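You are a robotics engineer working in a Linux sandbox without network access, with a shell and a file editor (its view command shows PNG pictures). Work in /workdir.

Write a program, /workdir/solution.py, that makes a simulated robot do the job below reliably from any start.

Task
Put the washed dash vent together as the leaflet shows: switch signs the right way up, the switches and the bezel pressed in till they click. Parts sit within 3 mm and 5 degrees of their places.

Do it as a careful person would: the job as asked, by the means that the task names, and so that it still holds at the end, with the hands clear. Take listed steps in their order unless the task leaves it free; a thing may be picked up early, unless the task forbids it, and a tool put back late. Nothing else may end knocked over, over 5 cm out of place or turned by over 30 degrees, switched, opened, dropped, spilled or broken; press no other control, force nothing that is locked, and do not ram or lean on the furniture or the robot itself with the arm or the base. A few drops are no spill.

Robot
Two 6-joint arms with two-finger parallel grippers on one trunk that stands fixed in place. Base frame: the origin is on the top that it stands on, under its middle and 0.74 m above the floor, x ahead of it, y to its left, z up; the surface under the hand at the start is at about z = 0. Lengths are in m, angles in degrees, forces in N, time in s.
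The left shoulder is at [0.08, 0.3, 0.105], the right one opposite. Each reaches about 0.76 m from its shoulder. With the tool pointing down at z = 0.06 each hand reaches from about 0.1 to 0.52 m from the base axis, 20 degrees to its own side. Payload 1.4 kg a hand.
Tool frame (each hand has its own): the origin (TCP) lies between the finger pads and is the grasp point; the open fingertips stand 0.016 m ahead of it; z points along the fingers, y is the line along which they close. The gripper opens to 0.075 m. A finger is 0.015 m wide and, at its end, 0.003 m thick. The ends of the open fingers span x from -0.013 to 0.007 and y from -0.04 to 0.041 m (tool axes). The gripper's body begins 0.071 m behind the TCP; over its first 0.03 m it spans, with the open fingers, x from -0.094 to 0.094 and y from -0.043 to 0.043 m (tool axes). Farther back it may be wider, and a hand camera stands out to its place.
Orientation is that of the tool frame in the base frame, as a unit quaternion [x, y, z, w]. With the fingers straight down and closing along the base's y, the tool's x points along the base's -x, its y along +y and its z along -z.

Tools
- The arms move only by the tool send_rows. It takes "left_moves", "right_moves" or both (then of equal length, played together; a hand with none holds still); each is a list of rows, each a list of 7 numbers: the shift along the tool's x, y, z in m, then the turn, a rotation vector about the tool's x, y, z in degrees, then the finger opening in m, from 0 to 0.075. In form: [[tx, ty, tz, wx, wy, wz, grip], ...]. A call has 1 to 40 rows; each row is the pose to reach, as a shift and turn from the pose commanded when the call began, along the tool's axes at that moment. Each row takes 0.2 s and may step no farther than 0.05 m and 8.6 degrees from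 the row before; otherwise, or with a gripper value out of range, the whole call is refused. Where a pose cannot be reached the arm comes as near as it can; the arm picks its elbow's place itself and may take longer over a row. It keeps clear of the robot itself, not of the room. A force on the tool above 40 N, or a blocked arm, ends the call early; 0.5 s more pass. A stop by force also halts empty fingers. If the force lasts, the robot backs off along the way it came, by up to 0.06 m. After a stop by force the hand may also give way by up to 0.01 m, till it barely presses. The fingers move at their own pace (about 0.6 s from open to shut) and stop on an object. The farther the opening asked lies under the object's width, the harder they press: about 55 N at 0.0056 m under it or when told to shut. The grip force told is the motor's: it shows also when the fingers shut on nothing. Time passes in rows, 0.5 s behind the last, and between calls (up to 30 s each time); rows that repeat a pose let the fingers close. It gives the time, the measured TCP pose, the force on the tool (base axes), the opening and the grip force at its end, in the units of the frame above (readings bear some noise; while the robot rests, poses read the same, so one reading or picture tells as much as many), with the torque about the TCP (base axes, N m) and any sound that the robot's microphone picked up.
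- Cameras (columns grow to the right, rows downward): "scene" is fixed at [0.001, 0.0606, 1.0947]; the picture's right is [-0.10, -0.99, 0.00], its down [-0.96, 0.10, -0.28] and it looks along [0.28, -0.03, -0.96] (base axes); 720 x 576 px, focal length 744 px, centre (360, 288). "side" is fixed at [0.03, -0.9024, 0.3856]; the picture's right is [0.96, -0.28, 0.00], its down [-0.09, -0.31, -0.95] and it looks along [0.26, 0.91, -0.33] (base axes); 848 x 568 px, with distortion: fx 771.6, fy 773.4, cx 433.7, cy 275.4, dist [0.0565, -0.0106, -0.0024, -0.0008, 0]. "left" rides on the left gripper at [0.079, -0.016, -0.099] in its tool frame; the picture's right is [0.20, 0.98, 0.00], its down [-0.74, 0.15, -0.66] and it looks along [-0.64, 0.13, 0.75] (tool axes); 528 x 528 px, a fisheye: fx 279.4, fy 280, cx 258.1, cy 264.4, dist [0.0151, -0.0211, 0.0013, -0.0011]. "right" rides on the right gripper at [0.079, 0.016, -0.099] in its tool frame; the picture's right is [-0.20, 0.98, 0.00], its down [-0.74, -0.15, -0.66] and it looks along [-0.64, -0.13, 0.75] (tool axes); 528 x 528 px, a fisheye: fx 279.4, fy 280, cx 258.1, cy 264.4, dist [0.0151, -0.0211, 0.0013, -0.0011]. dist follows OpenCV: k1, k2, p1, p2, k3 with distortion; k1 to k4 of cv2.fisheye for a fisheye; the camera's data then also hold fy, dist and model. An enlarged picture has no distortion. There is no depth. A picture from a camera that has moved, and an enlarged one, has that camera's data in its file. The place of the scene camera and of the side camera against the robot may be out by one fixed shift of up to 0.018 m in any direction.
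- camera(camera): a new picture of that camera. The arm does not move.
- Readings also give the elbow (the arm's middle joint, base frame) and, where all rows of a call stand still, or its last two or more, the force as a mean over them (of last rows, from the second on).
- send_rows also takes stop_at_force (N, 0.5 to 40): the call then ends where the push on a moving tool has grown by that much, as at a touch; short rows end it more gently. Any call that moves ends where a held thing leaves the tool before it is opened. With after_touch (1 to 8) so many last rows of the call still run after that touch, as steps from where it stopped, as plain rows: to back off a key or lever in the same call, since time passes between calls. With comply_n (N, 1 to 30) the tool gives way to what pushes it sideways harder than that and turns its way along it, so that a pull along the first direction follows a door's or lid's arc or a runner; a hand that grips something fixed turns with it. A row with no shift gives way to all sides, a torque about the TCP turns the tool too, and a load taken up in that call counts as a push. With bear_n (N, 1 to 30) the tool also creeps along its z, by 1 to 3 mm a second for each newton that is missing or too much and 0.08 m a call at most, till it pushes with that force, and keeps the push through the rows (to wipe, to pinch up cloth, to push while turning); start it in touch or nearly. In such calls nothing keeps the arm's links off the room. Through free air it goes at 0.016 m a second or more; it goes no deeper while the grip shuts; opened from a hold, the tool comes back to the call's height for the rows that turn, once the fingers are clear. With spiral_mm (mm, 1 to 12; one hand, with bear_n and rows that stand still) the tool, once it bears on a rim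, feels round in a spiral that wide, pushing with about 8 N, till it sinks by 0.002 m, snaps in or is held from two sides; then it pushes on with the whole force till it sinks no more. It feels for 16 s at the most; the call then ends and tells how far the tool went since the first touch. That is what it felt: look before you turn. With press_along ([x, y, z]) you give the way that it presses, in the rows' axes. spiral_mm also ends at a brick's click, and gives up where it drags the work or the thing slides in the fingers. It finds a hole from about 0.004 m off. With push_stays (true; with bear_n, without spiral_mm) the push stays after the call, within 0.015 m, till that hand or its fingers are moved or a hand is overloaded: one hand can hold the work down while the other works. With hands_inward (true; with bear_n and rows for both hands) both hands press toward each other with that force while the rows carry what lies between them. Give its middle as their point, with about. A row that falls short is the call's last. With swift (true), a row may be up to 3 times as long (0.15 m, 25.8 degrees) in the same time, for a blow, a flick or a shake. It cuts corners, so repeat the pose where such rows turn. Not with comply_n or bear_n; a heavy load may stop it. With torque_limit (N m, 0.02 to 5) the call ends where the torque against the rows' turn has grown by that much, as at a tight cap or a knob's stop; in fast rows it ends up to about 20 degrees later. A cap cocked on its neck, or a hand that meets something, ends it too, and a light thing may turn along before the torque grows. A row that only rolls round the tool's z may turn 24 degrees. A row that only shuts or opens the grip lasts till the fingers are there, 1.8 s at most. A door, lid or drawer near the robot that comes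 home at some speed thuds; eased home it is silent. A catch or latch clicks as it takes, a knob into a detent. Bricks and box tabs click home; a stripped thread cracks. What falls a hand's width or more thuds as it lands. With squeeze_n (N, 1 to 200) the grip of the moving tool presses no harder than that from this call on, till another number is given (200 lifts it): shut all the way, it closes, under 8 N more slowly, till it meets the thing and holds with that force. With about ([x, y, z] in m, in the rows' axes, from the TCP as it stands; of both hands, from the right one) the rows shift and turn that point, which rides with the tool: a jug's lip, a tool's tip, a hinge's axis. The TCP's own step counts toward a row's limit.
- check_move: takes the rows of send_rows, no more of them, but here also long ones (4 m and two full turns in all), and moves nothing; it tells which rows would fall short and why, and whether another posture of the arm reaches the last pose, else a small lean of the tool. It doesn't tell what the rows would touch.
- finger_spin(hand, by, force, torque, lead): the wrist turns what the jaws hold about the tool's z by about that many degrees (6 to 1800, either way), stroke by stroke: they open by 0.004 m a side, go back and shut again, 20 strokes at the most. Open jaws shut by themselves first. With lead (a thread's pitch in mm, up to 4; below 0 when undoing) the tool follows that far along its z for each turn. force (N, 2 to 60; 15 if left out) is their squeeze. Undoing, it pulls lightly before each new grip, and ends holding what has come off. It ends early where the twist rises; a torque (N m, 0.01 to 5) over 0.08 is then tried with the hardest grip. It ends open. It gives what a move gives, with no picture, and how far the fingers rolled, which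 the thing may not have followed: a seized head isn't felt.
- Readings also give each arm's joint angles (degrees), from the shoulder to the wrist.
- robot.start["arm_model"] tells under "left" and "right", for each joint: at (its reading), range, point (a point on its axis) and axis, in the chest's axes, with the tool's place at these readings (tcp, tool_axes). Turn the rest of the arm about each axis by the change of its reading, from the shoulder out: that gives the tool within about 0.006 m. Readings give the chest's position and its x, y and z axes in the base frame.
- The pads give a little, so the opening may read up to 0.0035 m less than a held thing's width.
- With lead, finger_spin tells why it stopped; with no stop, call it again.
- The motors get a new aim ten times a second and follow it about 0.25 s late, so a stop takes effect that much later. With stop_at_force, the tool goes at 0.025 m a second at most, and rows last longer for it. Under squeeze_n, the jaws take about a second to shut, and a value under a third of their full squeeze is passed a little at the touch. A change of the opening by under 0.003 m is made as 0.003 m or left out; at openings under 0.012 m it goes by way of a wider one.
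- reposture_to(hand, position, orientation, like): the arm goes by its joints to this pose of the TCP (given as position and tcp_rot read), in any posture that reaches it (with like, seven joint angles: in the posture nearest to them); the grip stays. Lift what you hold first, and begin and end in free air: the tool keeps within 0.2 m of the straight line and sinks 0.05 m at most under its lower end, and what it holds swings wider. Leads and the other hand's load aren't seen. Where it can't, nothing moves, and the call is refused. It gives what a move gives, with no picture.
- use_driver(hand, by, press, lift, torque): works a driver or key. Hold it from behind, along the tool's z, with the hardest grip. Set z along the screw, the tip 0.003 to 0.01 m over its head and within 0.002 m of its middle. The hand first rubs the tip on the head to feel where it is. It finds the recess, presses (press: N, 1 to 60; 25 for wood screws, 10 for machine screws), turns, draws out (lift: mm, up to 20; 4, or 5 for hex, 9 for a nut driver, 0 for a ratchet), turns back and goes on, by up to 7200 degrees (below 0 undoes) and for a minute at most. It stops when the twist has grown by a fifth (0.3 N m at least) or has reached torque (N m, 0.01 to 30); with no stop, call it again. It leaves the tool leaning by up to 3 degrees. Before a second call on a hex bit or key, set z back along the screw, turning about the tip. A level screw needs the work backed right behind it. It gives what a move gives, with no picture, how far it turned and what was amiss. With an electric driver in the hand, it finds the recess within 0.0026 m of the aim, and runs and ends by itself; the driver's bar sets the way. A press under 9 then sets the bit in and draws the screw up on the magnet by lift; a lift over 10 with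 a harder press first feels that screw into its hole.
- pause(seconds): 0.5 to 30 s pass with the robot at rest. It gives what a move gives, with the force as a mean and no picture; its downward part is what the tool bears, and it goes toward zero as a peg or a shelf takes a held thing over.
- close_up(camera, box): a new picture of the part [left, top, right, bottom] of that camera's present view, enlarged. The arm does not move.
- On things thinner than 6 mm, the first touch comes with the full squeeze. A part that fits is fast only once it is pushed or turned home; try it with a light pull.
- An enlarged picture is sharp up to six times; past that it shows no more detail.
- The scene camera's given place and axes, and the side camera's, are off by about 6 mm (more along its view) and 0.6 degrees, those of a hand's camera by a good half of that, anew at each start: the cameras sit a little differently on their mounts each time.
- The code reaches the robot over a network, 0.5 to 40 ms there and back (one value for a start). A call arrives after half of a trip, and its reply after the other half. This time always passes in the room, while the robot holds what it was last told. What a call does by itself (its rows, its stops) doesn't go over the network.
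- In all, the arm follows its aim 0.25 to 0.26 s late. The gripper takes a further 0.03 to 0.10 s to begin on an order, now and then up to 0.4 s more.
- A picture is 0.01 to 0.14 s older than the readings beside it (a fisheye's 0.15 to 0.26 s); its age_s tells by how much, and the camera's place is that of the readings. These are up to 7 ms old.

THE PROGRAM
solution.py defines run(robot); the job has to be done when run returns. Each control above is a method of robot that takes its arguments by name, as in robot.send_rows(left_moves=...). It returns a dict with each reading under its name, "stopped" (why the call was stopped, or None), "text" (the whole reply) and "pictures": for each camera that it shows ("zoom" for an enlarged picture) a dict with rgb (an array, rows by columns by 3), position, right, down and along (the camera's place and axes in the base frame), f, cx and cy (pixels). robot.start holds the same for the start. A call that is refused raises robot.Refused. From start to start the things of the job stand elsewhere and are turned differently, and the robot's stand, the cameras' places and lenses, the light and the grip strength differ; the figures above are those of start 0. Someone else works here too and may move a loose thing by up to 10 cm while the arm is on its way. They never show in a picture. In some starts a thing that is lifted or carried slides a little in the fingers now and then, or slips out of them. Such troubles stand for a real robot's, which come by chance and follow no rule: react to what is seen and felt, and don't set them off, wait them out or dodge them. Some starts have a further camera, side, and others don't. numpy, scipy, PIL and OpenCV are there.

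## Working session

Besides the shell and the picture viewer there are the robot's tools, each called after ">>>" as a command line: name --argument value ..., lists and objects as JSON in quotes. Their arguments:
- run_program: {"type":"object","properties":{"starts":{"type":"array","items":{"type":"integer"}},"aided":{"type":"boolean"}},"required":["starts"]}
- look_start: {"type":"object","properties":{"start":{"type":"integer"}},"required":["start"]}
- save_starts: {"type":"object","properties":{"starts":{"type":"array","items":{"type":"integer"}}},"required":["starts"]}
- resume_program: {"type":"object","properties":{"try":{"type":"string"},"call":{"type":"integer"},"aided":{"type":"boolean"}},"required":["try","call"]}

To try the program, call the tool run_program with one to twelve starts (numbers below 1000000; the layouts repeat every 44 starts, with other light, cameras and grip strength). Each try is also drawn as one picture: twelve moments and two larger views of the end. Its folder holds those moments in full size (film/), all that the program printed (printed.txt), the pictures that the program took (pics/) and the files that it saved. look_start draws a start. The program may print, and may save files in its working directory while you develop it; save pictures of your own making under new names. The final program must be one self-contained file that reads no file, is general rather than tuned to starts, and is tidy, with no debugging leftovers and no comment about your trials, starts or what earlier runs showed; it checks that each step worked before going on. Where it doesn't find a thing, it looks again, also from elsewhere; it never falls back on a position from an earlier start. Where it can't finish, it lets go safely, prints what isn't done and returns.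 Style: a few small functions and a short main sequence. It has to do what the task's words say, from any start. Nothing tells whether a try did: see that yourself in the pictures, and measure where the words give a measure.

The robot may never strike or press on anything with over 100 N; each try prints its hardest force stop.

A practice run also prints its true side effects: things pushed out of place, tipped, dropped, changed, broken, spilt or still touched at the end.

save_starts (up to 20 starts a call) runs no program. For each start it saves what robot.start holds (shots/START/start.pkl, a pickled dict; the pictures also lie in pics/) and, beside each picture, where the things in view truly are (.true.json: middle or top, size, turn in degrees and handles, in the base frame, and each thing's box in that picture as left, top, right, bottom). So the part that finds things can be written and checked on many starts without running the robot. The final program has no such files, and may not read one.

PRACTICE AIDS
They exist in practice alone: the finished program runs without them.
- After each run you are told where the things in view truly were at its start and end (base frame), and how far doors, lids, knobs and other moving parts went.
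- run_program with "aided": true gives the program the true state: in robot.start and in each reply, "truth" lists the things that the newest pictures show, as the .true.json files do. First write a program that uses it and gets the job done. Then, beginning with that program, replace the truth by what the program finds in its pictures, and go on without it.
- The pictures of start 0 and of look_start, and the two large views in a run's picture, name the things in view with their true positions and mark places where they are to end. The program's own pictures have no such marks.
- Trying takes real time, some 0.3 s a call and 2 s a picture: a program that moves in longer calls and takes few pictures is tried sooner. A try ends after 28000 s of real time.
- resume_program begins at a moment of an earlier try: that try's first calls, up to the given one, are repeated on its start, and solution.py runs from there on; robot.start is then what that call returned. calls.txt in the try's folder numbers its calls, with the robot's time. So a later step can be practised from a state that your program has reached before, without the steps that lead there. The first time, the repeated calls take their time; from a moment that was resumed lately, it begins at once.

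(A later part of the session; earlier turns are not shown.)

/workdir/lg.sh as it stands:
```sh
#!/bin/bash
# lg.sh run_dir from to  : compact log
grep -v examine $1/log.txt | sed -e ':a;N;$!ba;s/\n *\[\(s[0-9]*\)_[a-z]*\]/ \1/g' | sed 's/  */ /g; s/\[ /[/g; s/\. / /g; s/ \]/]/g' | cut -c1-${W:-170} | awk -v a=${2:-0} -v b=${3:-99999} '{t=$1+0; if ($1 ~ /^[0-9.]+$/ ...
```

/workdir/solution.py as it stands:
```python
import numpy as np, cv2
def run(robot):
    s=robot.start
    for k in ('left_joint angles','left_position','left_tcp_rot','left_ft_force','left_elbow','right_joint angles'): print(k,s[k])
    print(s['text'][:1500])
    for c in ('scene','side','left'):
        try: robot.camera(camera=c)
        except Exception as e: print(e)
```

```bash
cd /workdir && W=180 ./lg.sh runs/032_start6 976 1062 | grep -v "locate\|guises\|register\|reach" | cut -c1-180 | head -42; echo; W=180 ./lg.sh runs/032_start6 1214 1230 | cut -c1-180 | head -20
```

```text
 977.1 inspect demister switch seat 0.92 0.87 412 [-0.1 -0.2 -0.4 0.3 -0.1 0.1] TRUE [0 0 66.] err [0 0 1.] tilt 0/0 yaw -90 s159
 977.1 done demister switch [0 0.] real 1045
 977.1 state 656
 980.4 sight any 0.80 0.76 first 0.80 0.76
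 980.4 sight lock switch 0.80 0.76 429 [0.7 0.3 0.1 -0.1 -1 -0.1] TRUE [280 -169 14.] err [1.2 -0.1 0.2] tilt 0/0 yaw -14 s160
 980.4 pick lock switch right [281 -169.2 28.1] width 26.0 tool z [3.2 5.9 -7.4] (12, 0)
 985.8 sight lock switch 0.85 0.82 427 [-0.4 -0.8 1.1 0.5 0.3 0] TRUE [280 -169 14.] err [0.7 -1 1.2] tilt 0/0 yaw -14 s161
 989.0 sight lock switch 0.75 0.69 404 [0.5 1.1 0.2 0.1 0.4 0.1] TRUE [280 -169 14.] err [1.1 0 1.4] tilt 0/0 yaw -14 s162
 993.5 closed 26.2 of 26.0
 996.1 hold wider 0.48 0.31 293 first 0.28 0.18
 996.1 hold 0.28 0.18 286 [0.6 0 0.2 -0.5 0.2 0.2] op 26.2 TRUE [280 -170 59.] err [1.2 -0.4 0.7] tilt 0/10 yaw -15 s163
 996.1 seat lock switch right [-27 0 96.] tool z [6.4 0 -7.7]
1001.1 hold wider 0.45 0.42 254 first 0.35 0.24
1001.1 hold 0.45 0.40 327 [-1.7 1.8 1.5 56.3 -1.4 70.4] op 26.2 TRUE [-27 1 113.] err [0.5 -1.5 0.6] tilt 12/1 yaw -90 s164
1001.1 aim off [-0.2 -0.5 31.6 -0.1 0.6 0.1]
1005.9 hold wider 0.70 0.44 275 first 0.29 0.23
1005.9 hold 0.29 0.23 281 [0.3 0.2 0.1 -0.4 -1.3 0.3] op 26.2 TRUE [-27 0 88.] err [-0.3 -1.1 0.3] tilt 11/1 yaw -90 s165
1005.9 aim off [-0.3 -1.3 6.6 -0.3 0.3 -0.4]
1007.6 hold wider 0.70 0.65 120 first 0.28 0.19
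1007.6 hold 0.70 0.65 120 [1.1 0.6 2.8 -12.3 11.2 3.6] op 26.2 TRUE [-27 0 80.] err [-1.1 1.2 -1.8] tilt 12/16 yaw -90 s166
1007.6 aim off [1.6 -1.6 -4.4 11.8 11 5.1]
1010.6 hold wider 0.84 0.81 123 first 0.72 0.63
1010.6 hold 0.84 0.81 123 [1 0.1 -2.1 -2.5 -1.1 -0.7] op 26.2 TRUE [-27 3 83.] err [-2.5 2.2 -1.7] tilt 13/2 yaw -92 s167
1010.6 aim off [-2.9 4.8 14.2 1.5 -1.8 4.3]
1016.8 hold wider 0.61 0.58 134 first 0.57 0.52
1016.8 hold 0.57 0.52 168 [-0.1 -0 0 0.2 -0.1 -0] op 26.2 TRUE [-24 -2 92.] err [-2 2 -1.5] tilt 11/0 yaw -96 s168
1016.8 aim off [1 0.1 8.5 -0.2 -0.1 0.1]
1018.9 hold wider 0.70 0.61 126 first 0.67 0.63
1018.9 hold 0.67 0.63 140 [0.2 0.1 0 -0.3 0.1 -0.3] op 26.2 TRUE [-24 -2 83.] err [-3.1 1.5 -2.1] tilt 11/0 yaw -96 s169
1018.9 aim off [-0.1 -0.3 -1.1 -0.5 -0.1 0.8]
1035.9 CALL 689 ['bear_n', 'spiral_mm', 'press_along'] None | right joints allow a turn about the tool's z of: [50.0, -200.0] / the right tool went since the first touch: [-0.005, 
1036.8 CALL 690 ['stop_at_force'] stopped in row 1 (right hand): the force on the tool changed by as much as was asked; the commanded pose now lies on the row's line, as far along 
1036.8 hold wider 0.80 0.67 108 first 0.67 0.65
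1036.8 hold 0.67 0.65 115 [-0.2 0.1 -0 0.4 -0 -0.3] op 26.4 TRUE [-27 0 81.] err [-2.3 1 -1.8] tilt 15/4 yaw -95 s170
1036.8 aim off [-3.3 1.2 -2.9 -1 -4.3 2.1]
1038.6 hold 0.77 0.70 107 [-0.2 0 0 0.9 -0 -0.1] op 26.4 TRUE [-27 0 81.] err [-2.3 1.6 -2] tilt 12/1 yaw -95 s171
1038.6 aim off [-2.5 2 12 -1.7 -0.7 1.3]
1047.8 hold wider 0.60 0.57 135 first 0.61 0.50
1047.8 hold 0.61 0.50 285 [0.1 0.2 0.2 0.6 0.7 -0.6] op 26.4 TRUE [-25 -1 92.] err [-2.5 2.2 -2.2] tilt 10/1 yaw -97 s172
1047.8 aim off [-0.2 1.4 7.8 -0.7 1 -0.2]
1049.9 hold wider 0.70 0.59 128 first 0.67 0.58
1049.9 hold 0.67 0.58 134 [0.1 0.2 -0.1 -0.9 0.5 -0.6] op 26.4 TRUE [-25 -3 83.] err [-3 2.4 -1.9] tilt 11/0 yaw -96 s173

1216.4 locate right 0.94 0.92 500 [-0.5 -0.6 0.1 0.1 -0.1 0.2]
1216.4 sight any 0.48 0.40 first 0.41 0.39
1216.4 sight bezel 0.48 0.40 500 [-0.7 0.3 0.8 2.4 1.4 0.9] TRUE [118 32 9.] err [3 37.5 0.3] tilt 0/1 yaw 85 s197
1216.4 pick bezel right [120.9 69.3 17.8] width 46.0 tool z [1.8 -0.1 -9.8] (0, 0)
1220.7 locate right 0.93 0.93 500 [0.6 0.3 -0.3 -0 0.1 0]
1220.7 sight any 0.54 0.45 first 0.53 0.44
1220.7 sight bezel 0.53 0.44 500 [0.2 0.4 0.3 0.2 -0.3 -0] TRUE [118 32 9.] err [3.2 37.9 0.5] tilt 0/1 yaw 85 s198
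1225.8 reach [0.5 0.3 0.3 -0 0 0.2]
1225.8 sight bezel 0.45 0.39 500 [-0.3 0.1 -0.2 0.6 -0.6 0.2] TRUE [118 32 9.] err [2.8 37.9 0.3] tilt 0/0 yaw 85 s199
1227.4 reach [0.9 -0.2 -1.6 -0.2 -0.1 0.1]
1228.5 closed 8.2 of 46.0
1229.7 SETBACK Setback('the right hand missed the bezel') [('install', 1810), ('advance', 1783), ('pick', 1594), ('close_on', 1554)]
```

```bash
cd /workdir && ls && wc -l src/*.py x_dev.py x_r1.py && cat build.py x_r1.py x_dev.py
```

```text
bak
base0.py
body.pkl
build.py
cal1.pkl
cal2.pkl
dev.py
e1.py
e2.py
ed.py
lg.sh
lib.py
log.txt
mkres.py
mont.py
ov.pkl
p_a.txt
p_b.txt
par_fix.pkl
pics
plan_all.txt
runs
shots
sm.py
sn.py
solution.py
src
src_old1
src_old2
src_old3
st1.py
st2.py
start0
sw.pkl
t1.py
t10.py
t11.py
t12.py
t13.py
t14.py
t15.py
t16.py
t17.py
t18.py
t2.py
t20.py
t21.py
t22.py
t23.py
t24.py
t25.py
t26.py
t27.py
t28.py
t29.py
t3.py
t30.py
t31.py
t32.py
t33.py
t34.py
t35.py
t36.py
t37.py
t38.py
t39.py
t4.py
t40.py
t41.py
t42.py
t43.py
t44.py
t45.py
t46.py
t5.py
t6.py
t7.py
t8.py
t9.py
tr.py
v
vl.py
x_cal.py
x_common.py
x_dev.py
x_fr.py
x_g.py
x_r1.py
x_r2.py
x_r3.py
x_r4.py
x_r5.py
x_r6.py
x_res.py
x_s.py
x_sv.py
x_turn.py
x_v1.py
x_v2.py
x_v3.py
    85 src/a_math.py
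   128 src/b_shape.py
   226 src/c_parts.py
   179 src/d_vision.py
    65 src/e_kin.py
   184 src/f_arm.py
    77 src/g_ground.py
   153 src/h_plan.py
   132 src/i_survey.py
   155 src/j_bench.py
   136 src/k_seeing.py
   216 src/l_skills.py
   117 src/m_main.py
    75 x_dev.py
     6 x_r1.py
  1934 total
import sys,glob
parts=[f for f in sorted(glob.glob('/workdir/src/*.py'))]
txt='\n'.join(open(f).read().rstrip('\n')+'\n' for f in parts)
for extra in sys.argv[1:]: txt+='\n\n'+open(extra).read()
open('/workdir/solution.py','w').write(txt)
print(len(txt.splitlines()),'lines')
_run=run; _persist=persist
def persist(bench,action,*a,**k):
    r=_persist(bench,action,*a,**k)
    if action is install: note('done' if r else 'FAILED',a[0].name,a[1][:2,3],'real %.0f'%(time.time()-_t0)); keep(bench)
    return r
def run(robot): _run(Spy(robot))
import os, time, pickle, sys, traceback
np.set_printoptions(precision=1, suppress=True, linewidth=200)
_log=open('log.txt','w'); _clock=[0.0]; _t0=time.time(); _truth=[[]]; _W=[None]; _n=[0]
def note(*a): print('%6.1f'%_clock[0],*a,file=_log,flush=True)
sys.stderr=_log
ALL=[SHORT]*4+[SLIDER]*2+[LONG]*4+[THUMBWHEEL]*2+[HAZARD_SWITCH,DEMISTER_SWITCH,LOCK_SWITCH,FRONT]
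class Spy:
    def __init__(s,robot):
        s.robot,s.start,s.Refused=robot,robot.start,robot.Refused; _truth[0]=T=robot.start.get('truth',[])
        for nm,dy,ds in (('short vane',275,(-30,2,34,66)),('long vane',-275,(-20,12,76,140))):
            for t in T:
                if t['name']==nm and t['tilt']==0 and _W[0] is None:
                    c=np.array(t['centre'])*1000; xs=[c[0]-d for d in ds if abs((c[0]-d-20+25)%50-25)<1.5 and 200<c[0]-d<330]
                    if xs: _W[0]=np.array([xs[0],c[1]+dy,0])
    def __getattr__(s,name):
        def call(**k):
            r=getattr(s.robot,name)(**k); _n[0]+=1; _clock[0]=r.get('clock',_clock[0])
            if r.get('truth') and r.get('pictures'): _truth[0]=r['truth']
            if name=='send_rows':
                extra={a:b for a,b in k.items() if 'moves' not in a}
                if r['stopped'] or 'bear_n' in extra or any(w in r['text'] for w in ('click','thud','sound','heard')):
                    note('   CALL',_n[0],extra and list(extra),r['stopped'],'|',' / '.join(l[:260] for l in r['text'].splitlines() if not l.startswith(('left_','right_','chest','clock','truth')))[:500])
            return r
        return call
def true_of(part,frame=None):
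    if _W[0] is None: return None
    frame=part.frame if frame is None else frame; cs=part.shape.corners; mid=place(frame,(cs.max(0)+cs.min(0))/2)
    T=[t for t in _truth[0] if t['name'].endswith(part.kind.name) and 'centre' in t]
    if not T: return None
    t=min(T,key=lambda t:norm(np.array(t['centre'])*1000-_W[0]-mid)); c=np.array(t['centre'])*1000-_W[0]
    return dict(centre=c,err=mid-c,tilt=t['tilt'],yaw=t['yaw'],mytilt=np.degrees(np.arccos(np.clip(frame[2,2],-1,1))))
def vs(part,frame=None):
    t=true_of(part,frame)
    return '' if t is None else 'TRUE %s err %s tilt %d/%d yaw %d'%(t['centre'].round(),t['err'],t['tilt'],t['mytilt'],t['yaw'])
def _draw(pic, items, others=()):
    im=np.clip(255*(pic.rgb[:,:,::-1]/255.)**0.7,0,255).astype(np.uint8).copy()
    for k,(shape,frame) in enumerate(items):
        for u in pic.edges_of(shape,frame,others,most=250)[1]:
            cv2.circle(im,(int(round(u[0]*16)),int(round(u[1]*16))),10,[(0,255,0),(255,0,255)][k%2],-1,cv2.LINE_AA,4)
    return im
_snaps=[0]
def _name(shape):
    for k,v in globals().items():
        if v is shape: return k
def snap(name,pic,items,others=(),**keep):
    _snaps[0]+=1; tag='s%03d_%s'%(_snaps[0],name); print('         [%s]'%tag,file=_log,flush=True)
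    cv2.imwrite(tag+'.jpg',_draw(pic,items,others))
    if keep: pickle.dump(dict(keep,png=cv2.imencode('.png',pic.rgb)[1],blocked=cv2.imencode('.png',pic.blocked)[1],focal=pic.focal,centre=pic.centre,fisheye=pic.fisheye,
        items=[(_name(s),f) for s,f in items],others=[(_name(s),f) for s,f in others if _name(s)],truth=_truth[0],W=_W[0]),open(tag+'.pkl','wb'))
def _flat(o):
    if isinstance(o,(Kind,Shape)): return ('G',_name(o))
    if isinstance(o,Spy): return ('S',)
    return None
def keep(bench):
    memo={}
    def enc(o):
        if _flat(o): return _flat(o)
        if isinstance(o,list): return ('L',[enc(x) for x in o])
        if isinstance(o,tuple): return ('T',[enc(x) for x in o])
        if type(o).__name__ in ('Bench','Arm','Chain','Part','SceneCamera','Picture','Fit'):
            if id(o) in memo: return ('R',id(o))
            memo[id(o)]=1; return ('O',type(o).__name__,id(o),{k:enc(v) for k,v in o.__dict__.items() if k not in('maps','reply')})
        return ('V',o)
    pickle.dump((enc(bench),_W[0]),open('state_%d.pkl'%_n[0],'wb')); note('state',_n[0])
def restore(robot,path):
    memo={}
    def dec(e):
        if e[0]=='G': return globals()[e[1]]
        if e[0]=='S': return robot
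        if e[0]=='L': return [dec(x) for x in e[1]]
        if e[0]=='T': return tuple(dec(x) for x in e[1])
        if e[0]=='R': return memo[e[1]]
        if e[0]=='V': return e[1]
        o=memo[e[2]]=object.__new__(globals()[e[1]]); o.__dict__.update({k:dec(v) for k,v in e[3].items()}); e[1]=='Picture' and setattr(o,'maps',{}); return o
    e,_W[0]=pickle.load(open(path,'rb')); _n[0]=int(path.split('_')[-1][:-4]); return dec(e)
```

```bash
cd /workdir && cat src/a_math.py src/b_shape.py src/c_parts.py
```

```text
"""Assembles the dash vent as its leaflet shows.

Lengths are in mm and angles in degrees; a pose is a 4 x 4 matrix. Parts are found by fitting their
edges in pictures. The hand cameras guide every grasp and every placing, and check each result.
"""
import contextlib
import functools
import itertools

import cv2
import numpy as np
from numpy.linalg import inv, norm
from scipy.spatial import ConvexHull
from scipy.spatial.transform import Rotation


# ---------------------------------------------------------------- poses

def pose(origin=(0, 0, 0), axes=np.eye(3)):
    result = np.zeros(np.broadcast_shapes(np.shape(origin)[:-1], np.shape(axes)[:-2]) + (4, 4))
    result[..., :3, :3], result[..., :3, 3], result[..., 3, 3] = axes, origin, 1
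    return result


def rotation(vectors):
    """The matrices of rotation vectors."""
    return Rotation.from_rotvec(np.radians(vectors).reshape(-1, 3)).as_matrix().reshape(np.shape(vectors) + (3,))


def shift(x=0.0, y=0.0, z=0.0):
    return pose((x, y, z))


def turn(x=0.0, y=0.0, z=0.0):
    return pose(axes=rotation((x, y, z)))


def yaws(angles):
    """Turns about z."""
    return pose(axes=rotation(np.outer(angles, (0, 0, 1))))


def twist(steps):
    """The poses of shifts with rotation vectors."""
    steps = np.asarray(steps, float)
    return pose(steps[..., :3], rotation(steps[..., 3:]))


def gap(start, end):
    """The shift and rotation vector from one pose to another, in the axes of the first."""
    step = inv(start) @ end
    turned = Rotation.from_matrix(step[..., :3, :3].reshape(-1, 3, 3)).as_rotvec(degrees=True)
    return np.concatenate([step[..., :3, 3], turned.reshape(step.shape[:-2] + (3,))], axis=-1)


def place(frame, points):
    """Where points of a frame lie; with many frames, all the points for each of them."""
    origin = frame[:3, 3] if frame.ndim == 2 else frame[..., None, :3, 3]
    return np.asarray(points, float) @ np.swapaxes(frame[..., :3, :3], -1, -2) + origin


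def upright(frame):
    """A pose, set level on the table."""
    return shift(*frame[:2, 3]) @ turn(z=np.degrees(np.arctan2(frame[1, 0], frame[0, 0])))


def unit(vectors):
    return vectors / (norm(vectors, axis=-1, keepdims=True) + 1e-12)


def carry(frame):
    """The matrix that tells a small shift and turn in the axes of this pose."""
    back = frame[:3, :3].T
    lever = np.radians(np.cross(np.eye(3), frame[:3, 3])).T
    return np.block([[back, back @ lever], [np.zeros((3, 3)), back]])


def spread(*sizes):
    """The covariance of independent errors of these sizes."""
    return np.diag(np.square(np.array(sizes, float)))


def told_in(frame, doubt):
    """The covariance of a small shift and turn, told in the axes of this pose."""
    return carry(frame) @ doubt @ carry(frame).T

# ---------------------------------------------------------------- shapes

class Block:
    """A convex solid."""

    def __init__(self, corners):
        hull = ConvexHull(corners)
        self.corners = hull.points[hull.vertices]
        self.planes = np.unique(hull.equations.round(5), axis=0)
        self.edges, self.rings = [], []
        for face, (simplex, others) in enumerate(zip(hull.simplices, hull.neighbors)):
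            for skipped, other in enumerate(others):
                one, two = hull.equations[face, :3], hull.equations[other, :3]
                if other > face and one @ two < 0.9999:
                    self.edges.append((*hull.points[np.delete(simplex, skipped)], one, two))

    def depth(self, points):
        return -(points @ self.planes[:, :3].T + self.planes[:, 3]).max(axis=1)

    def hides(self, points, eye):
        start = points @ self.planes[:, :3].T + self.planes[:, 3] + 0.05
        slope = (eye - points) @ self.planes[:, :3].T + 1e-9
        crossing = -start / slope
        enter = np.where(slope < 0, crossing, 0).max(axis=1)
        return np.maximum(enter, 0) < np.where(slope > 0, crossing, 1).min(axis=1)


class Plate:
    """A flat top with holes, seen from above. Outlines are lists of (x, y)."""

    def __init__(self, outline, holes, top, bottom):
        self.top, self.bottom, self.low = top, bottom, np.min(outline, axis=0) - 1
        self.corners = np.array([(x, y, z) for x, y in outline for z in (top, bottom)])
        self.solid = np.zeros(self.cell(np.max(outline, axis=0) + 1)[::-1], np.uint8)
        self.rings = [np.c_[ring, np.full(len(ring), top)] for ring in [outline] + holes]
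        self.edges, up = [], np.array([0, 0, 1.0])
        for number, ring in enumerate([outline] + holes):
            cv2.fillPoly(self.solid, [self.cell(np.array(ring))], 1 if number == 0 else 2)
            self.edges += [(np.r_[a, top], np.r_[b, top], up, up) for a, b in zip(ring, np.roll(ring, -1, axis=0))]

    def cell(self, points):
        return np.round((points - self.low) * 4).astype(np.int32)

    def under(self, points):
        """What lies under each point: 0 nothing, 1 the plate, 2 a hole in it."""
        column, row = np.clip(self.cell(points[:, :2]), 0, np.array(self.solid.shape[::-1]) - 1).T
        return self.solid[row, column]

    def depth(self, points):
        return np.full(len(points), -np.inf)

    def pierced(self, points):
        """Whether any of the points lies well inside it."""
        solid = np.all([self.under(points + corner) == 1 for corner in box(4, 4, 0)], axis=0)
        return (solid & (points[:, 2] < self.top - 3)).any()

    def hides(self, points, eye):
        part = (self.top - points[:, 2]) / (eye[2] - points[:, 2] + 1e-9)
        crossed = self.under(points + part[:, None] * (eye - points))
        return (points[:, 2] < self.top - 0.05) & ((crossed == 1) | (crossed == 0) & (self.under(points) > 0))


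class Shape:
    """Solids, with points spaced along their edges."""

    def __init__(self, *solids, spacing=1.0):
        self.solids, rows = solids, []
        self.corners = np.vstack([solid.corners for solid in solids])
        for solid in solids:
            for start, end, one, two in solid.edges:
                count = max(1, round(norm(end - start) / spacing))
                points = start + np.outer((np.arange(count) + 0.5) / count, end - start)
                for other in solids:
                    if other is not solid:
                        points = points[other.depth(points) < -0.02]
                rows += [np.r_[point, unit(end - start), one, two] for point in points]
        self.points, self.along, self.one, self.two = np.hsplit(np.array(rows).reshape(-1, 12), 4)
        self.sharp = (self.one * self.two).sum(axis=1) < 0.6
        self.sharp |= (self.one == self.two).all(axis=1)

    def hides(self, points, eye):
        return np.any([solid.hides(points, eye) for solid in self.solids], axis=0)

    def showing(self, eye):
        """Which edge points show from that place."""
        sight = unit(eye - self.points)
        one, two = (sight * self.one).sum(axis=1) > 0.02, (sight * self.two).sum(axis=1) > 0.02
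        seen = np.flatnonzero((one ^ two) | (one & two & self.sharp))
        return seen[~self.hides(self.points[seen], eye)]


def box(x, y, z):
    """Corners of a box; a side is given by its two ends or, about zero, by its length."""
    return np.array(list(itertools.product(*[(-s / 2, s / 2) if np.isscalar(s) else s for s in (x, y, z)])), float)


def around(points, margin):
    """The corners of a box that holds these points with a margin."""
    return box(*zip(points.min(axis=0) - margin, points.max(axis=0) + margin))


def oblong(x, y, size_x, size_y, radius=0.0):
    arc = np.radians(np.linspace(0, 90, 5 if radius else 1))
    ring = []
    for quarter, (sign_x, sign_y) in enumerate(((1, 1), (-1, 1), (-1, -1), (1, -1))):
        middle = np.array([x + sign_x * (size_x / 2 - radius), y + sign_y * (size_y / 2 - radius)])
        ring += [middle + radius * np.array([np.cos(a), np.sin(a)]) for a in arc + quarter * np.pi / 2]
    return ring


def circle(x, y, radius, sides=12):
    return [np.array([x + radius * np.cos(a), y + radius * np.sin(a)]) for a in np.arange(sides) * 2 * np.pi / sides]


def notched(x, y, size_x, size_y, notches_x, depth_x, notches_y, depth_y, width):
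    """An oblong with notches that run out along x (at the given y) and along y (at the given x)."""
    ring = []
    for sign in (1, -1):
        for half, other, notches, depth, order in ((size_x / 2, size_y / 2, notches_x, depth_x, 1),
                                                   (size_y / 2, size_x / 2, notches_y, depth_y, -1)):
            side = [(half, -other)]
            for at in notches:
                side += [(half, at - width / 2), (half + depth, at - width / 2),
                         (half + depth, at + width / 2), (half, at + width / 2)]
            ring += [np.array([x, y]) + sign * np.array((a, b) if order == 1 else (-b, a)) for a, b in side]
    return ring


# ---------------------------------------------------------------- the vent
# The work frame lies on the table under the housing's middle, with y along the housing.

TOP, RACK_TOP = 68.0, 12.0


def unseen(corners):
    block = Block(corners)
    block.edges = []
    return block


def housing_top():
    holes = [oblong(x, 0, 18, 22) for x in (-27, 0, 27)]
    for side in (1, -1):
        holes += [notched(0, side * 67, 76, 86, (-19, 19), 8, (-23, 0, 23), 7, 4.6),
                  notched(0, side * 131, 34, 11, (), 0, (0,), 5, 5.6),
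                  circle(36, side * 131, 3.35), circle(-36, side * 131, 3.35)]
    return Plate(oblong(0, 0, 100, 294, 6), holes, TOP, 0)


def racks():
    pockets = [oblong(165, y, 19, 23) for y in (-327, -275, -223)] + [oblong(115, y, 26, 10.4) for y in (-300, -250)]
    return [Plate(oblong(60, 275, 210, 116, 3), [oblong(x, 275, 5.4, 85.2) for x in (44, 108)], RACK_TOP, 0),
            Plate(oblong(69.8, -275, 244.4, 160, 3), pockets, RACK_TOP, 0)]


HOUSING = Shape(housing_top(), spacing=1.5)
RACKS = Shape(*racks(), spacing=2)
FIXTURES = Shape(*HOUSING.solids, *RACKS.solids, Plate(oblong(0, 0, 116, 339.6, 2), [], 7, 0),
                 unseen(box(99, 293, (0, TOP - 0.3))), unseen(box(50, 335, (0, 27))), spacing=2)

SURROUNDS = Shape(*HOUSING.solids, *RACKS.solids, unseen(box(116, 340, (0, 7))), unseen(box((500, 540), 1800, (0, 1000))),
                  *(unseen(box(50, (side * 147, side * 168), (0, 27))) for side in (1, -1)))
TRUNK = Shape(unseen(box((-300, 12), 44, (0, 1000))),
              *(unseen([(x, y, z) for x, y in circle(*ring) for z in (0, top)])
                for *ring, top in ((0, 0, 52, 50), (0, 0, 40, 110), (60, 300, 40, 150), (60, -300, 40, 150))),
              *(unseen(box((24, 96), (y - 100, y + 100), (0, 2))) for y in (300, -300)))
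LEAFLET = Shape(Plate(oblong(150, 0, 300, 423), [], 0, -3), spacing=4)
LEANING = turn(y=-60)
LEAFLET_STAND = Shape(*(unseen(box((x - 3, 200), 425, (0, 12 + min(x + 10, 150) * 1.74))) for x in range(0, 150, 10)))


def bevelled(x, y, low, high, bevel):
    sizes = np.array([x, y, high - low]) - 2 * bevel * (1 - np.eye(3))
    return Block(np.vstack([box(*size) for size in sizes]) + (0, 0, (low + high) / 2))


def vane(length, height, span, *knob):
    """A vane along x, with its origin on the middle of its upper edge and a tab at each end."""
    return Shape(bevelled(length, 4, -height, 0, 0.9), Block(box(span, 3.6, (13 - height, 21 - height))), *knob)


def drum(sides, *sizes):
    """A round body along y, from the radius and the length of each of its steps."""
    return Block([(x, y, z) for radius, length in sizes for y in (-length / 2, length / 2) for x, z in circle(0, 0, radius, sides)])


def bezel():
    holes = [oblong(0, 0, 79.6, 27.5)]
    for side in (1, -1):
        holes += [oblong(0, side * 67, 73.4, 87.9), oblong(0, side * 131, 30.2, 12.6)]
    return Shape(Plate(oblong(0, 0, 110, 302, 8), holes, 0, -17), spacing=2)


def switch(*sign):
    """A switch, with its origin on its cap and x up its sign. Each outline of the sign is given by its left half."""
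    outlines = [half + [(x, -y) for x, y in half[::-1] if y] for half in sign]
    return Shape(Block(np.vstack([box(24, 26, (-12, -1.5)), box(22, 24, (-12, 0))])), Block(box(17.2, 21.2, (-28, -11))),
                 *(Plate(outline, [], 0.05, 0) for outline in outlines), spacing=0.8)


SHORT_VANE = vane(73.6, 23, 90)
LONG_VANE = vane(83.6, 25, 98)
SLIDER_VANE = Shape(bevelled(21.6, 8, -7.5, 6.5, 1.1), *LONG_VANE.solids)
WHEEL = Shape(drum(24, (14.9, 7.4), (14.1, 9)), drum(12, (2.4, 18.4)), spacing=0.8)
HAZARD = switch([(8.3, 0), (-7.35, 9.5)], [(2.95, 0), (-4.8, 5.1)])
DEMISTER = switch([(7.4, 5.85), (-2.45, 9.4), (-2.45, 4.45), (2.9, 4.45), (2.9, 2.45), (-2.45, 2.45), (-2.45, 1), (2.9, 1)],
                  [(-3.1, 1), (-8.1, 1)])
LOCK = switch([(8, 0), (7.3, 2), (5.3, 3.5), (2.6, 4.05), (1.7, 4.05), (1.7, 6.2), (-7.75, 6.2)],
              [(6.5, 0), (5.9, 1.3), (4.3, 2.25), (1.7, 2.5)])
BEZEL = bezel()


# ---------------------------------------------------------------- the hand, in its tool frame

PINCH = 11.0    # parts are gripped this far ahead of the TCP, 5 mm short of the fingertips


def fingers(opening):
    """Both fingers, as blocks between sections (z, x from, x to, inner face, outer face)."""
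    sections = (16, -4.8, 6.1, 0, 2.9), (-11.4, -25.5, 6.3, 0, 7.5), (-50, -61.7, 8, 3.2, 22.1)
    return [np.vstack([box((x0, x1), side * (opening / 2 + np.array([inner, outer])), (z, z))
                       for z, x0, x1, inner, outer in pair]) for side in (1, -1) for pair in zip(sections, sections[1:])]


def palm(opening):
    return box((-94, 14), 2 * max(45, opening / 2 + 28), (-95, -50))


def hand_body(opening):
    """The gripper's slide, its motor, the camera and the camera's stalk."""
    return [palm(opening), box((-76, -12), 62, (-175, -95)), box((74, 106), 66, (-126, -95)), box((-12, 80), 40, (-135, -108))]


@functools.cache
def hand_shape(opening):
    return Shape(*map(unseen, fingers(opening) + [palm(opening)]))


@functools.cache
def hand_points(opening):
    """Points along the edges of the fingers, and of the rest of the hand."""
    return [np.vstack([np.vstack([corners, Shape(Block(corners), spacing=spacing).points]) for corners in blocks])
            for blocks, spacing in ((fingers(opening), 6), (hand_body(opening), 25))]


# ---------------------------------------------------------------- the kinds of parts

GRIP = np.dtype([("pose", float, (4, 4)), ("width", float), ("price", float), ("seats", bool), ("floor", bool)])
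FROM_ABOVE, ALL_ROUND = range(-50, 51, 10), range(0, 360, 10)
FROM_BOTH_FACES = [*range(-40, 41, 10), *range(140, 221, 10)]
ONE_WAY, EITHER_WAY, EVERY_WAY, ACROSS = yaws([0]), yaws((0, 180)), yaws(ALL_ROUND), turn(z=90)


def grips(at, across, width, pitches, short=0.0, price=0.0, seats=False, floor=False):
    """Poses of the tool that close along a part's axis, on a point or that far short of it. Some can seat the part."""
    axis = {"x": turn(z=90), "y": np.eye(4), "z": turn(x=90)}[across]
    return np.array([(shift(*at) @ axis @ turn(y=180 + pitch) @ turn(z=flip) @ shift(z=-PINCH - short), width, price, seats, floor)
                     for pitch in pitches for flip in (0, 180)], GRIP)


def resting(shape, tilt):
    """The pose of a shape that lies on the table, so tilted, with its middle over the origin."""
    corners = place(tilt, shape.corners)
    return shift(*-(corners.max(axis=0) + corners.min(axis=0))[:2] / 2, -corners[:, 2].min()) @ tilt


class Kind:
    """What is known of a kind of part.

    tint bounds its first solid's colour against the table's: brightness, red over green, green over blue.
    tilts are the ways it can lie, of which the first so many are steady, and homes its places in the racks.
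    twins are the turns that leave it as it is, and guises those that leave its outline so.
    travel is how far it goes down from the mouth of its place; push is the opening of the fingers that press it home.
    """

    def __init__(self, name, shape, tint, tilts, steady, homes, grip_sets, travel, twins=EITHER_WAY, guises=ONE_WAY, push=None):
        self.name, self.shape, self.tint, self.homes = name, shape, np.array(tint), homes
        self.travel, self.twins, self.guises, self.push = travel, np.array(twins), guises, push
        self.rests, self.grips = np.array([resting(shape, tilt) for tilt in tilts]), np.concatenate(grip_sets)
        self.steady = (self.rests[:steady, None] @ self.twins[:2]).reshape(-1, 4, 4)
        self.radius = norm(shape.corners[:, :2], axis=1).max()
        self.yaws = yaws(np.arange(0, 360, min(10, 250 / self.radius)))
        self.fitting = {}

    def matches(self, tints):
        return ((tints > self.tint[0]) & (tints < self.tint[1])).all(axis=-1)

    def twin(self, frame, like):
        """That twin of a pose which is turned most like another pose."""
        twins = frame @ self.twins
        return twins[norm(gap(like, twins)[:, 3:], axis=1).argmin()]


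def vane_kind(name, shape, tint, lying, homes, height, travel, *grip_sets):
    edge_grips = [grips((x, 0, -height / 2), "z", height, FROM_BOTH_FACES, 3, 0.5, floor=True) for x in (-28, 28)]
    end_grips = [grips((x, 0, -5.5), "y", 4, FROM_ABOVE, price=1.5) for x in (-28, 28)]
    return Kind(name, shape, tint, [turn(x=lying), turn()], 1, [shift(*home) @ ACROSS for home in homes],
                [*grip_sets, *edge_grips, *end_grips], travel)


def switch_kind(name, shape, tint, pocket):
    tilts = [turn(), turn(x=76), turn(x=-76), turn(y=76), turn(y=-76), turn(x=180)]
    grip_sets = [grips((0, 0, -4.5), "y", 26, FROM_ABOVE, seats=True), grips((0, 0, -5.5), "y", 26, range(60, 301, 10)),
                 grips((0, 0, -5.5), "x", 24, ALL_ROUND), grips((0, 0, -22), "x", 17.2, range(130, 231, 10), price=0.5)]
    return Kind(name, shape, tint, tilts, 6, [shift(165, pocket, 30)], grip_sets, 15, ONE_WAY, yaws((0, 90, 180, 270)), push=0)


DARK, PALE = ((-1.9, -0.12, -0.14), (-0.6, 0.12, 0.1)), ((-0.5, -0.07, -0.1), (0.6, 0.07, 0.07))
BLADE_GRIPS = grips((0, 0, -5.5), "y", 4, FROM_ABOVE, seats=True)
SHORT = vane_kind("short vane", SHORT_VANE, DARK, 90, [(x, -275, 27) for x in (-30, 2, 34, 66)], 23, 35.2, BLADE_GRIPS)
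LONG = vane_kind("long vane", LONG_VANE, PALE, 90, [(x, 275, 29) for x in (-20, 12, 76, 140)], 25, 7.5, BLADE_GRIPS)
SLIDER = vane_kind("slider vane", SLIDER_VANE, ((-1.1, -0.7, -0.9), (0.1, -0.12, -0.25)), 83, [(x, 275, 29) for x in (44, 108)], 25, 7.5,
                   grips((0, 0, 0), "y", 8, FROM_ABOVE, seats=True), grips((0, 0, -9.25), "z", 31.5, FROM_BOTH_FACES, 2, 1, floor=True))
THUMBWHEEL = Kind("thumbwheel", WHEEL, PALE, [turn(), turn(x=64), turn(x=90)], 1, [shift(115, y, 19) for y in (-300, -250)],
                  [grips((0, 0, 0), "y", 9, ALL_ROUND, 9.5, seats=True), grips((0, 0, 0), "x", 29.6, ALL_ROUND, price=1)], 21,
                  [turn(y=roll) @ way for roll in ALL_ROUND for way in EITHER_WAY])
HAZARD_SWITCH = switch_kind("hazard switch", HAZARD, ((-1.5, 0.75, -0.4), (-0.1, 1.9, 0.08)), -275)
DEMISTER_SWITCH = switch_kind("demister switch", DEMISTER, ((-1.1, 0.1, 0.66), (0, 0.42, 2.4)), -327)
LOCK_SWITCH = switch_kind("lock switch", LOCK, DARK, -223)
FRONT = Kind("bezel", BEZEL, ((-1.3, 0.3, 0), (-0.1, 0.8, 0.45)), [turn()], 1, [],
             [grips((x, 0, 0), "y", 46, range(-30, 31, 10), seats=True) for x in (-11.5, 11.5)], 9.5, push=36)
KINDS = {FRONT: 1, SLIDER: 2, HAZARD_SWITCH: 1, DEMISTER_SWITCH: 1, SHORT: 4, LOCK_SWITCH: 1, LONG: 4, THUMBWHEEL: 2}


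class Part:
    """A part and where it was last seen. It is sighted once it is known which way it lies, and seated once it is home."""

    def __init__(self, kind, frame):
        self.kind, self.shape, self.frame, self.score = kind, kind.shape, frame, 0.0
        self.sighted, self.seated, self.tries = False, False, 0

    def corners(self):
        return place(self.frame, self.shape.corners)

    def middle(self):
        return self.corners().mean(axis=0)

    def holds(self, point):
        """Whether a point lies in the part, or nearly."""
        return any(solid.depth(place(inv(self.frame), [point]))[0] > -5 for solid in self.shape.solids)

    def at_home(self):
        return any(norm((self.frame - home)[:3, 3]) < 3 for home in self.kind.homes)

    def on_housing(self):
        return (abs(self.middle()[:2]) < (50, 147)).all()

    def is_near(self, frame, distance, angle):
        off = gap(self.kind.twin(frame, self.frame), self.frame)
        return norm(off[:3]) < distance and norm(off[3:]) < angle

    def move(self, frame):
        self.frame = self.kind.twin(frame, self.frame)
```

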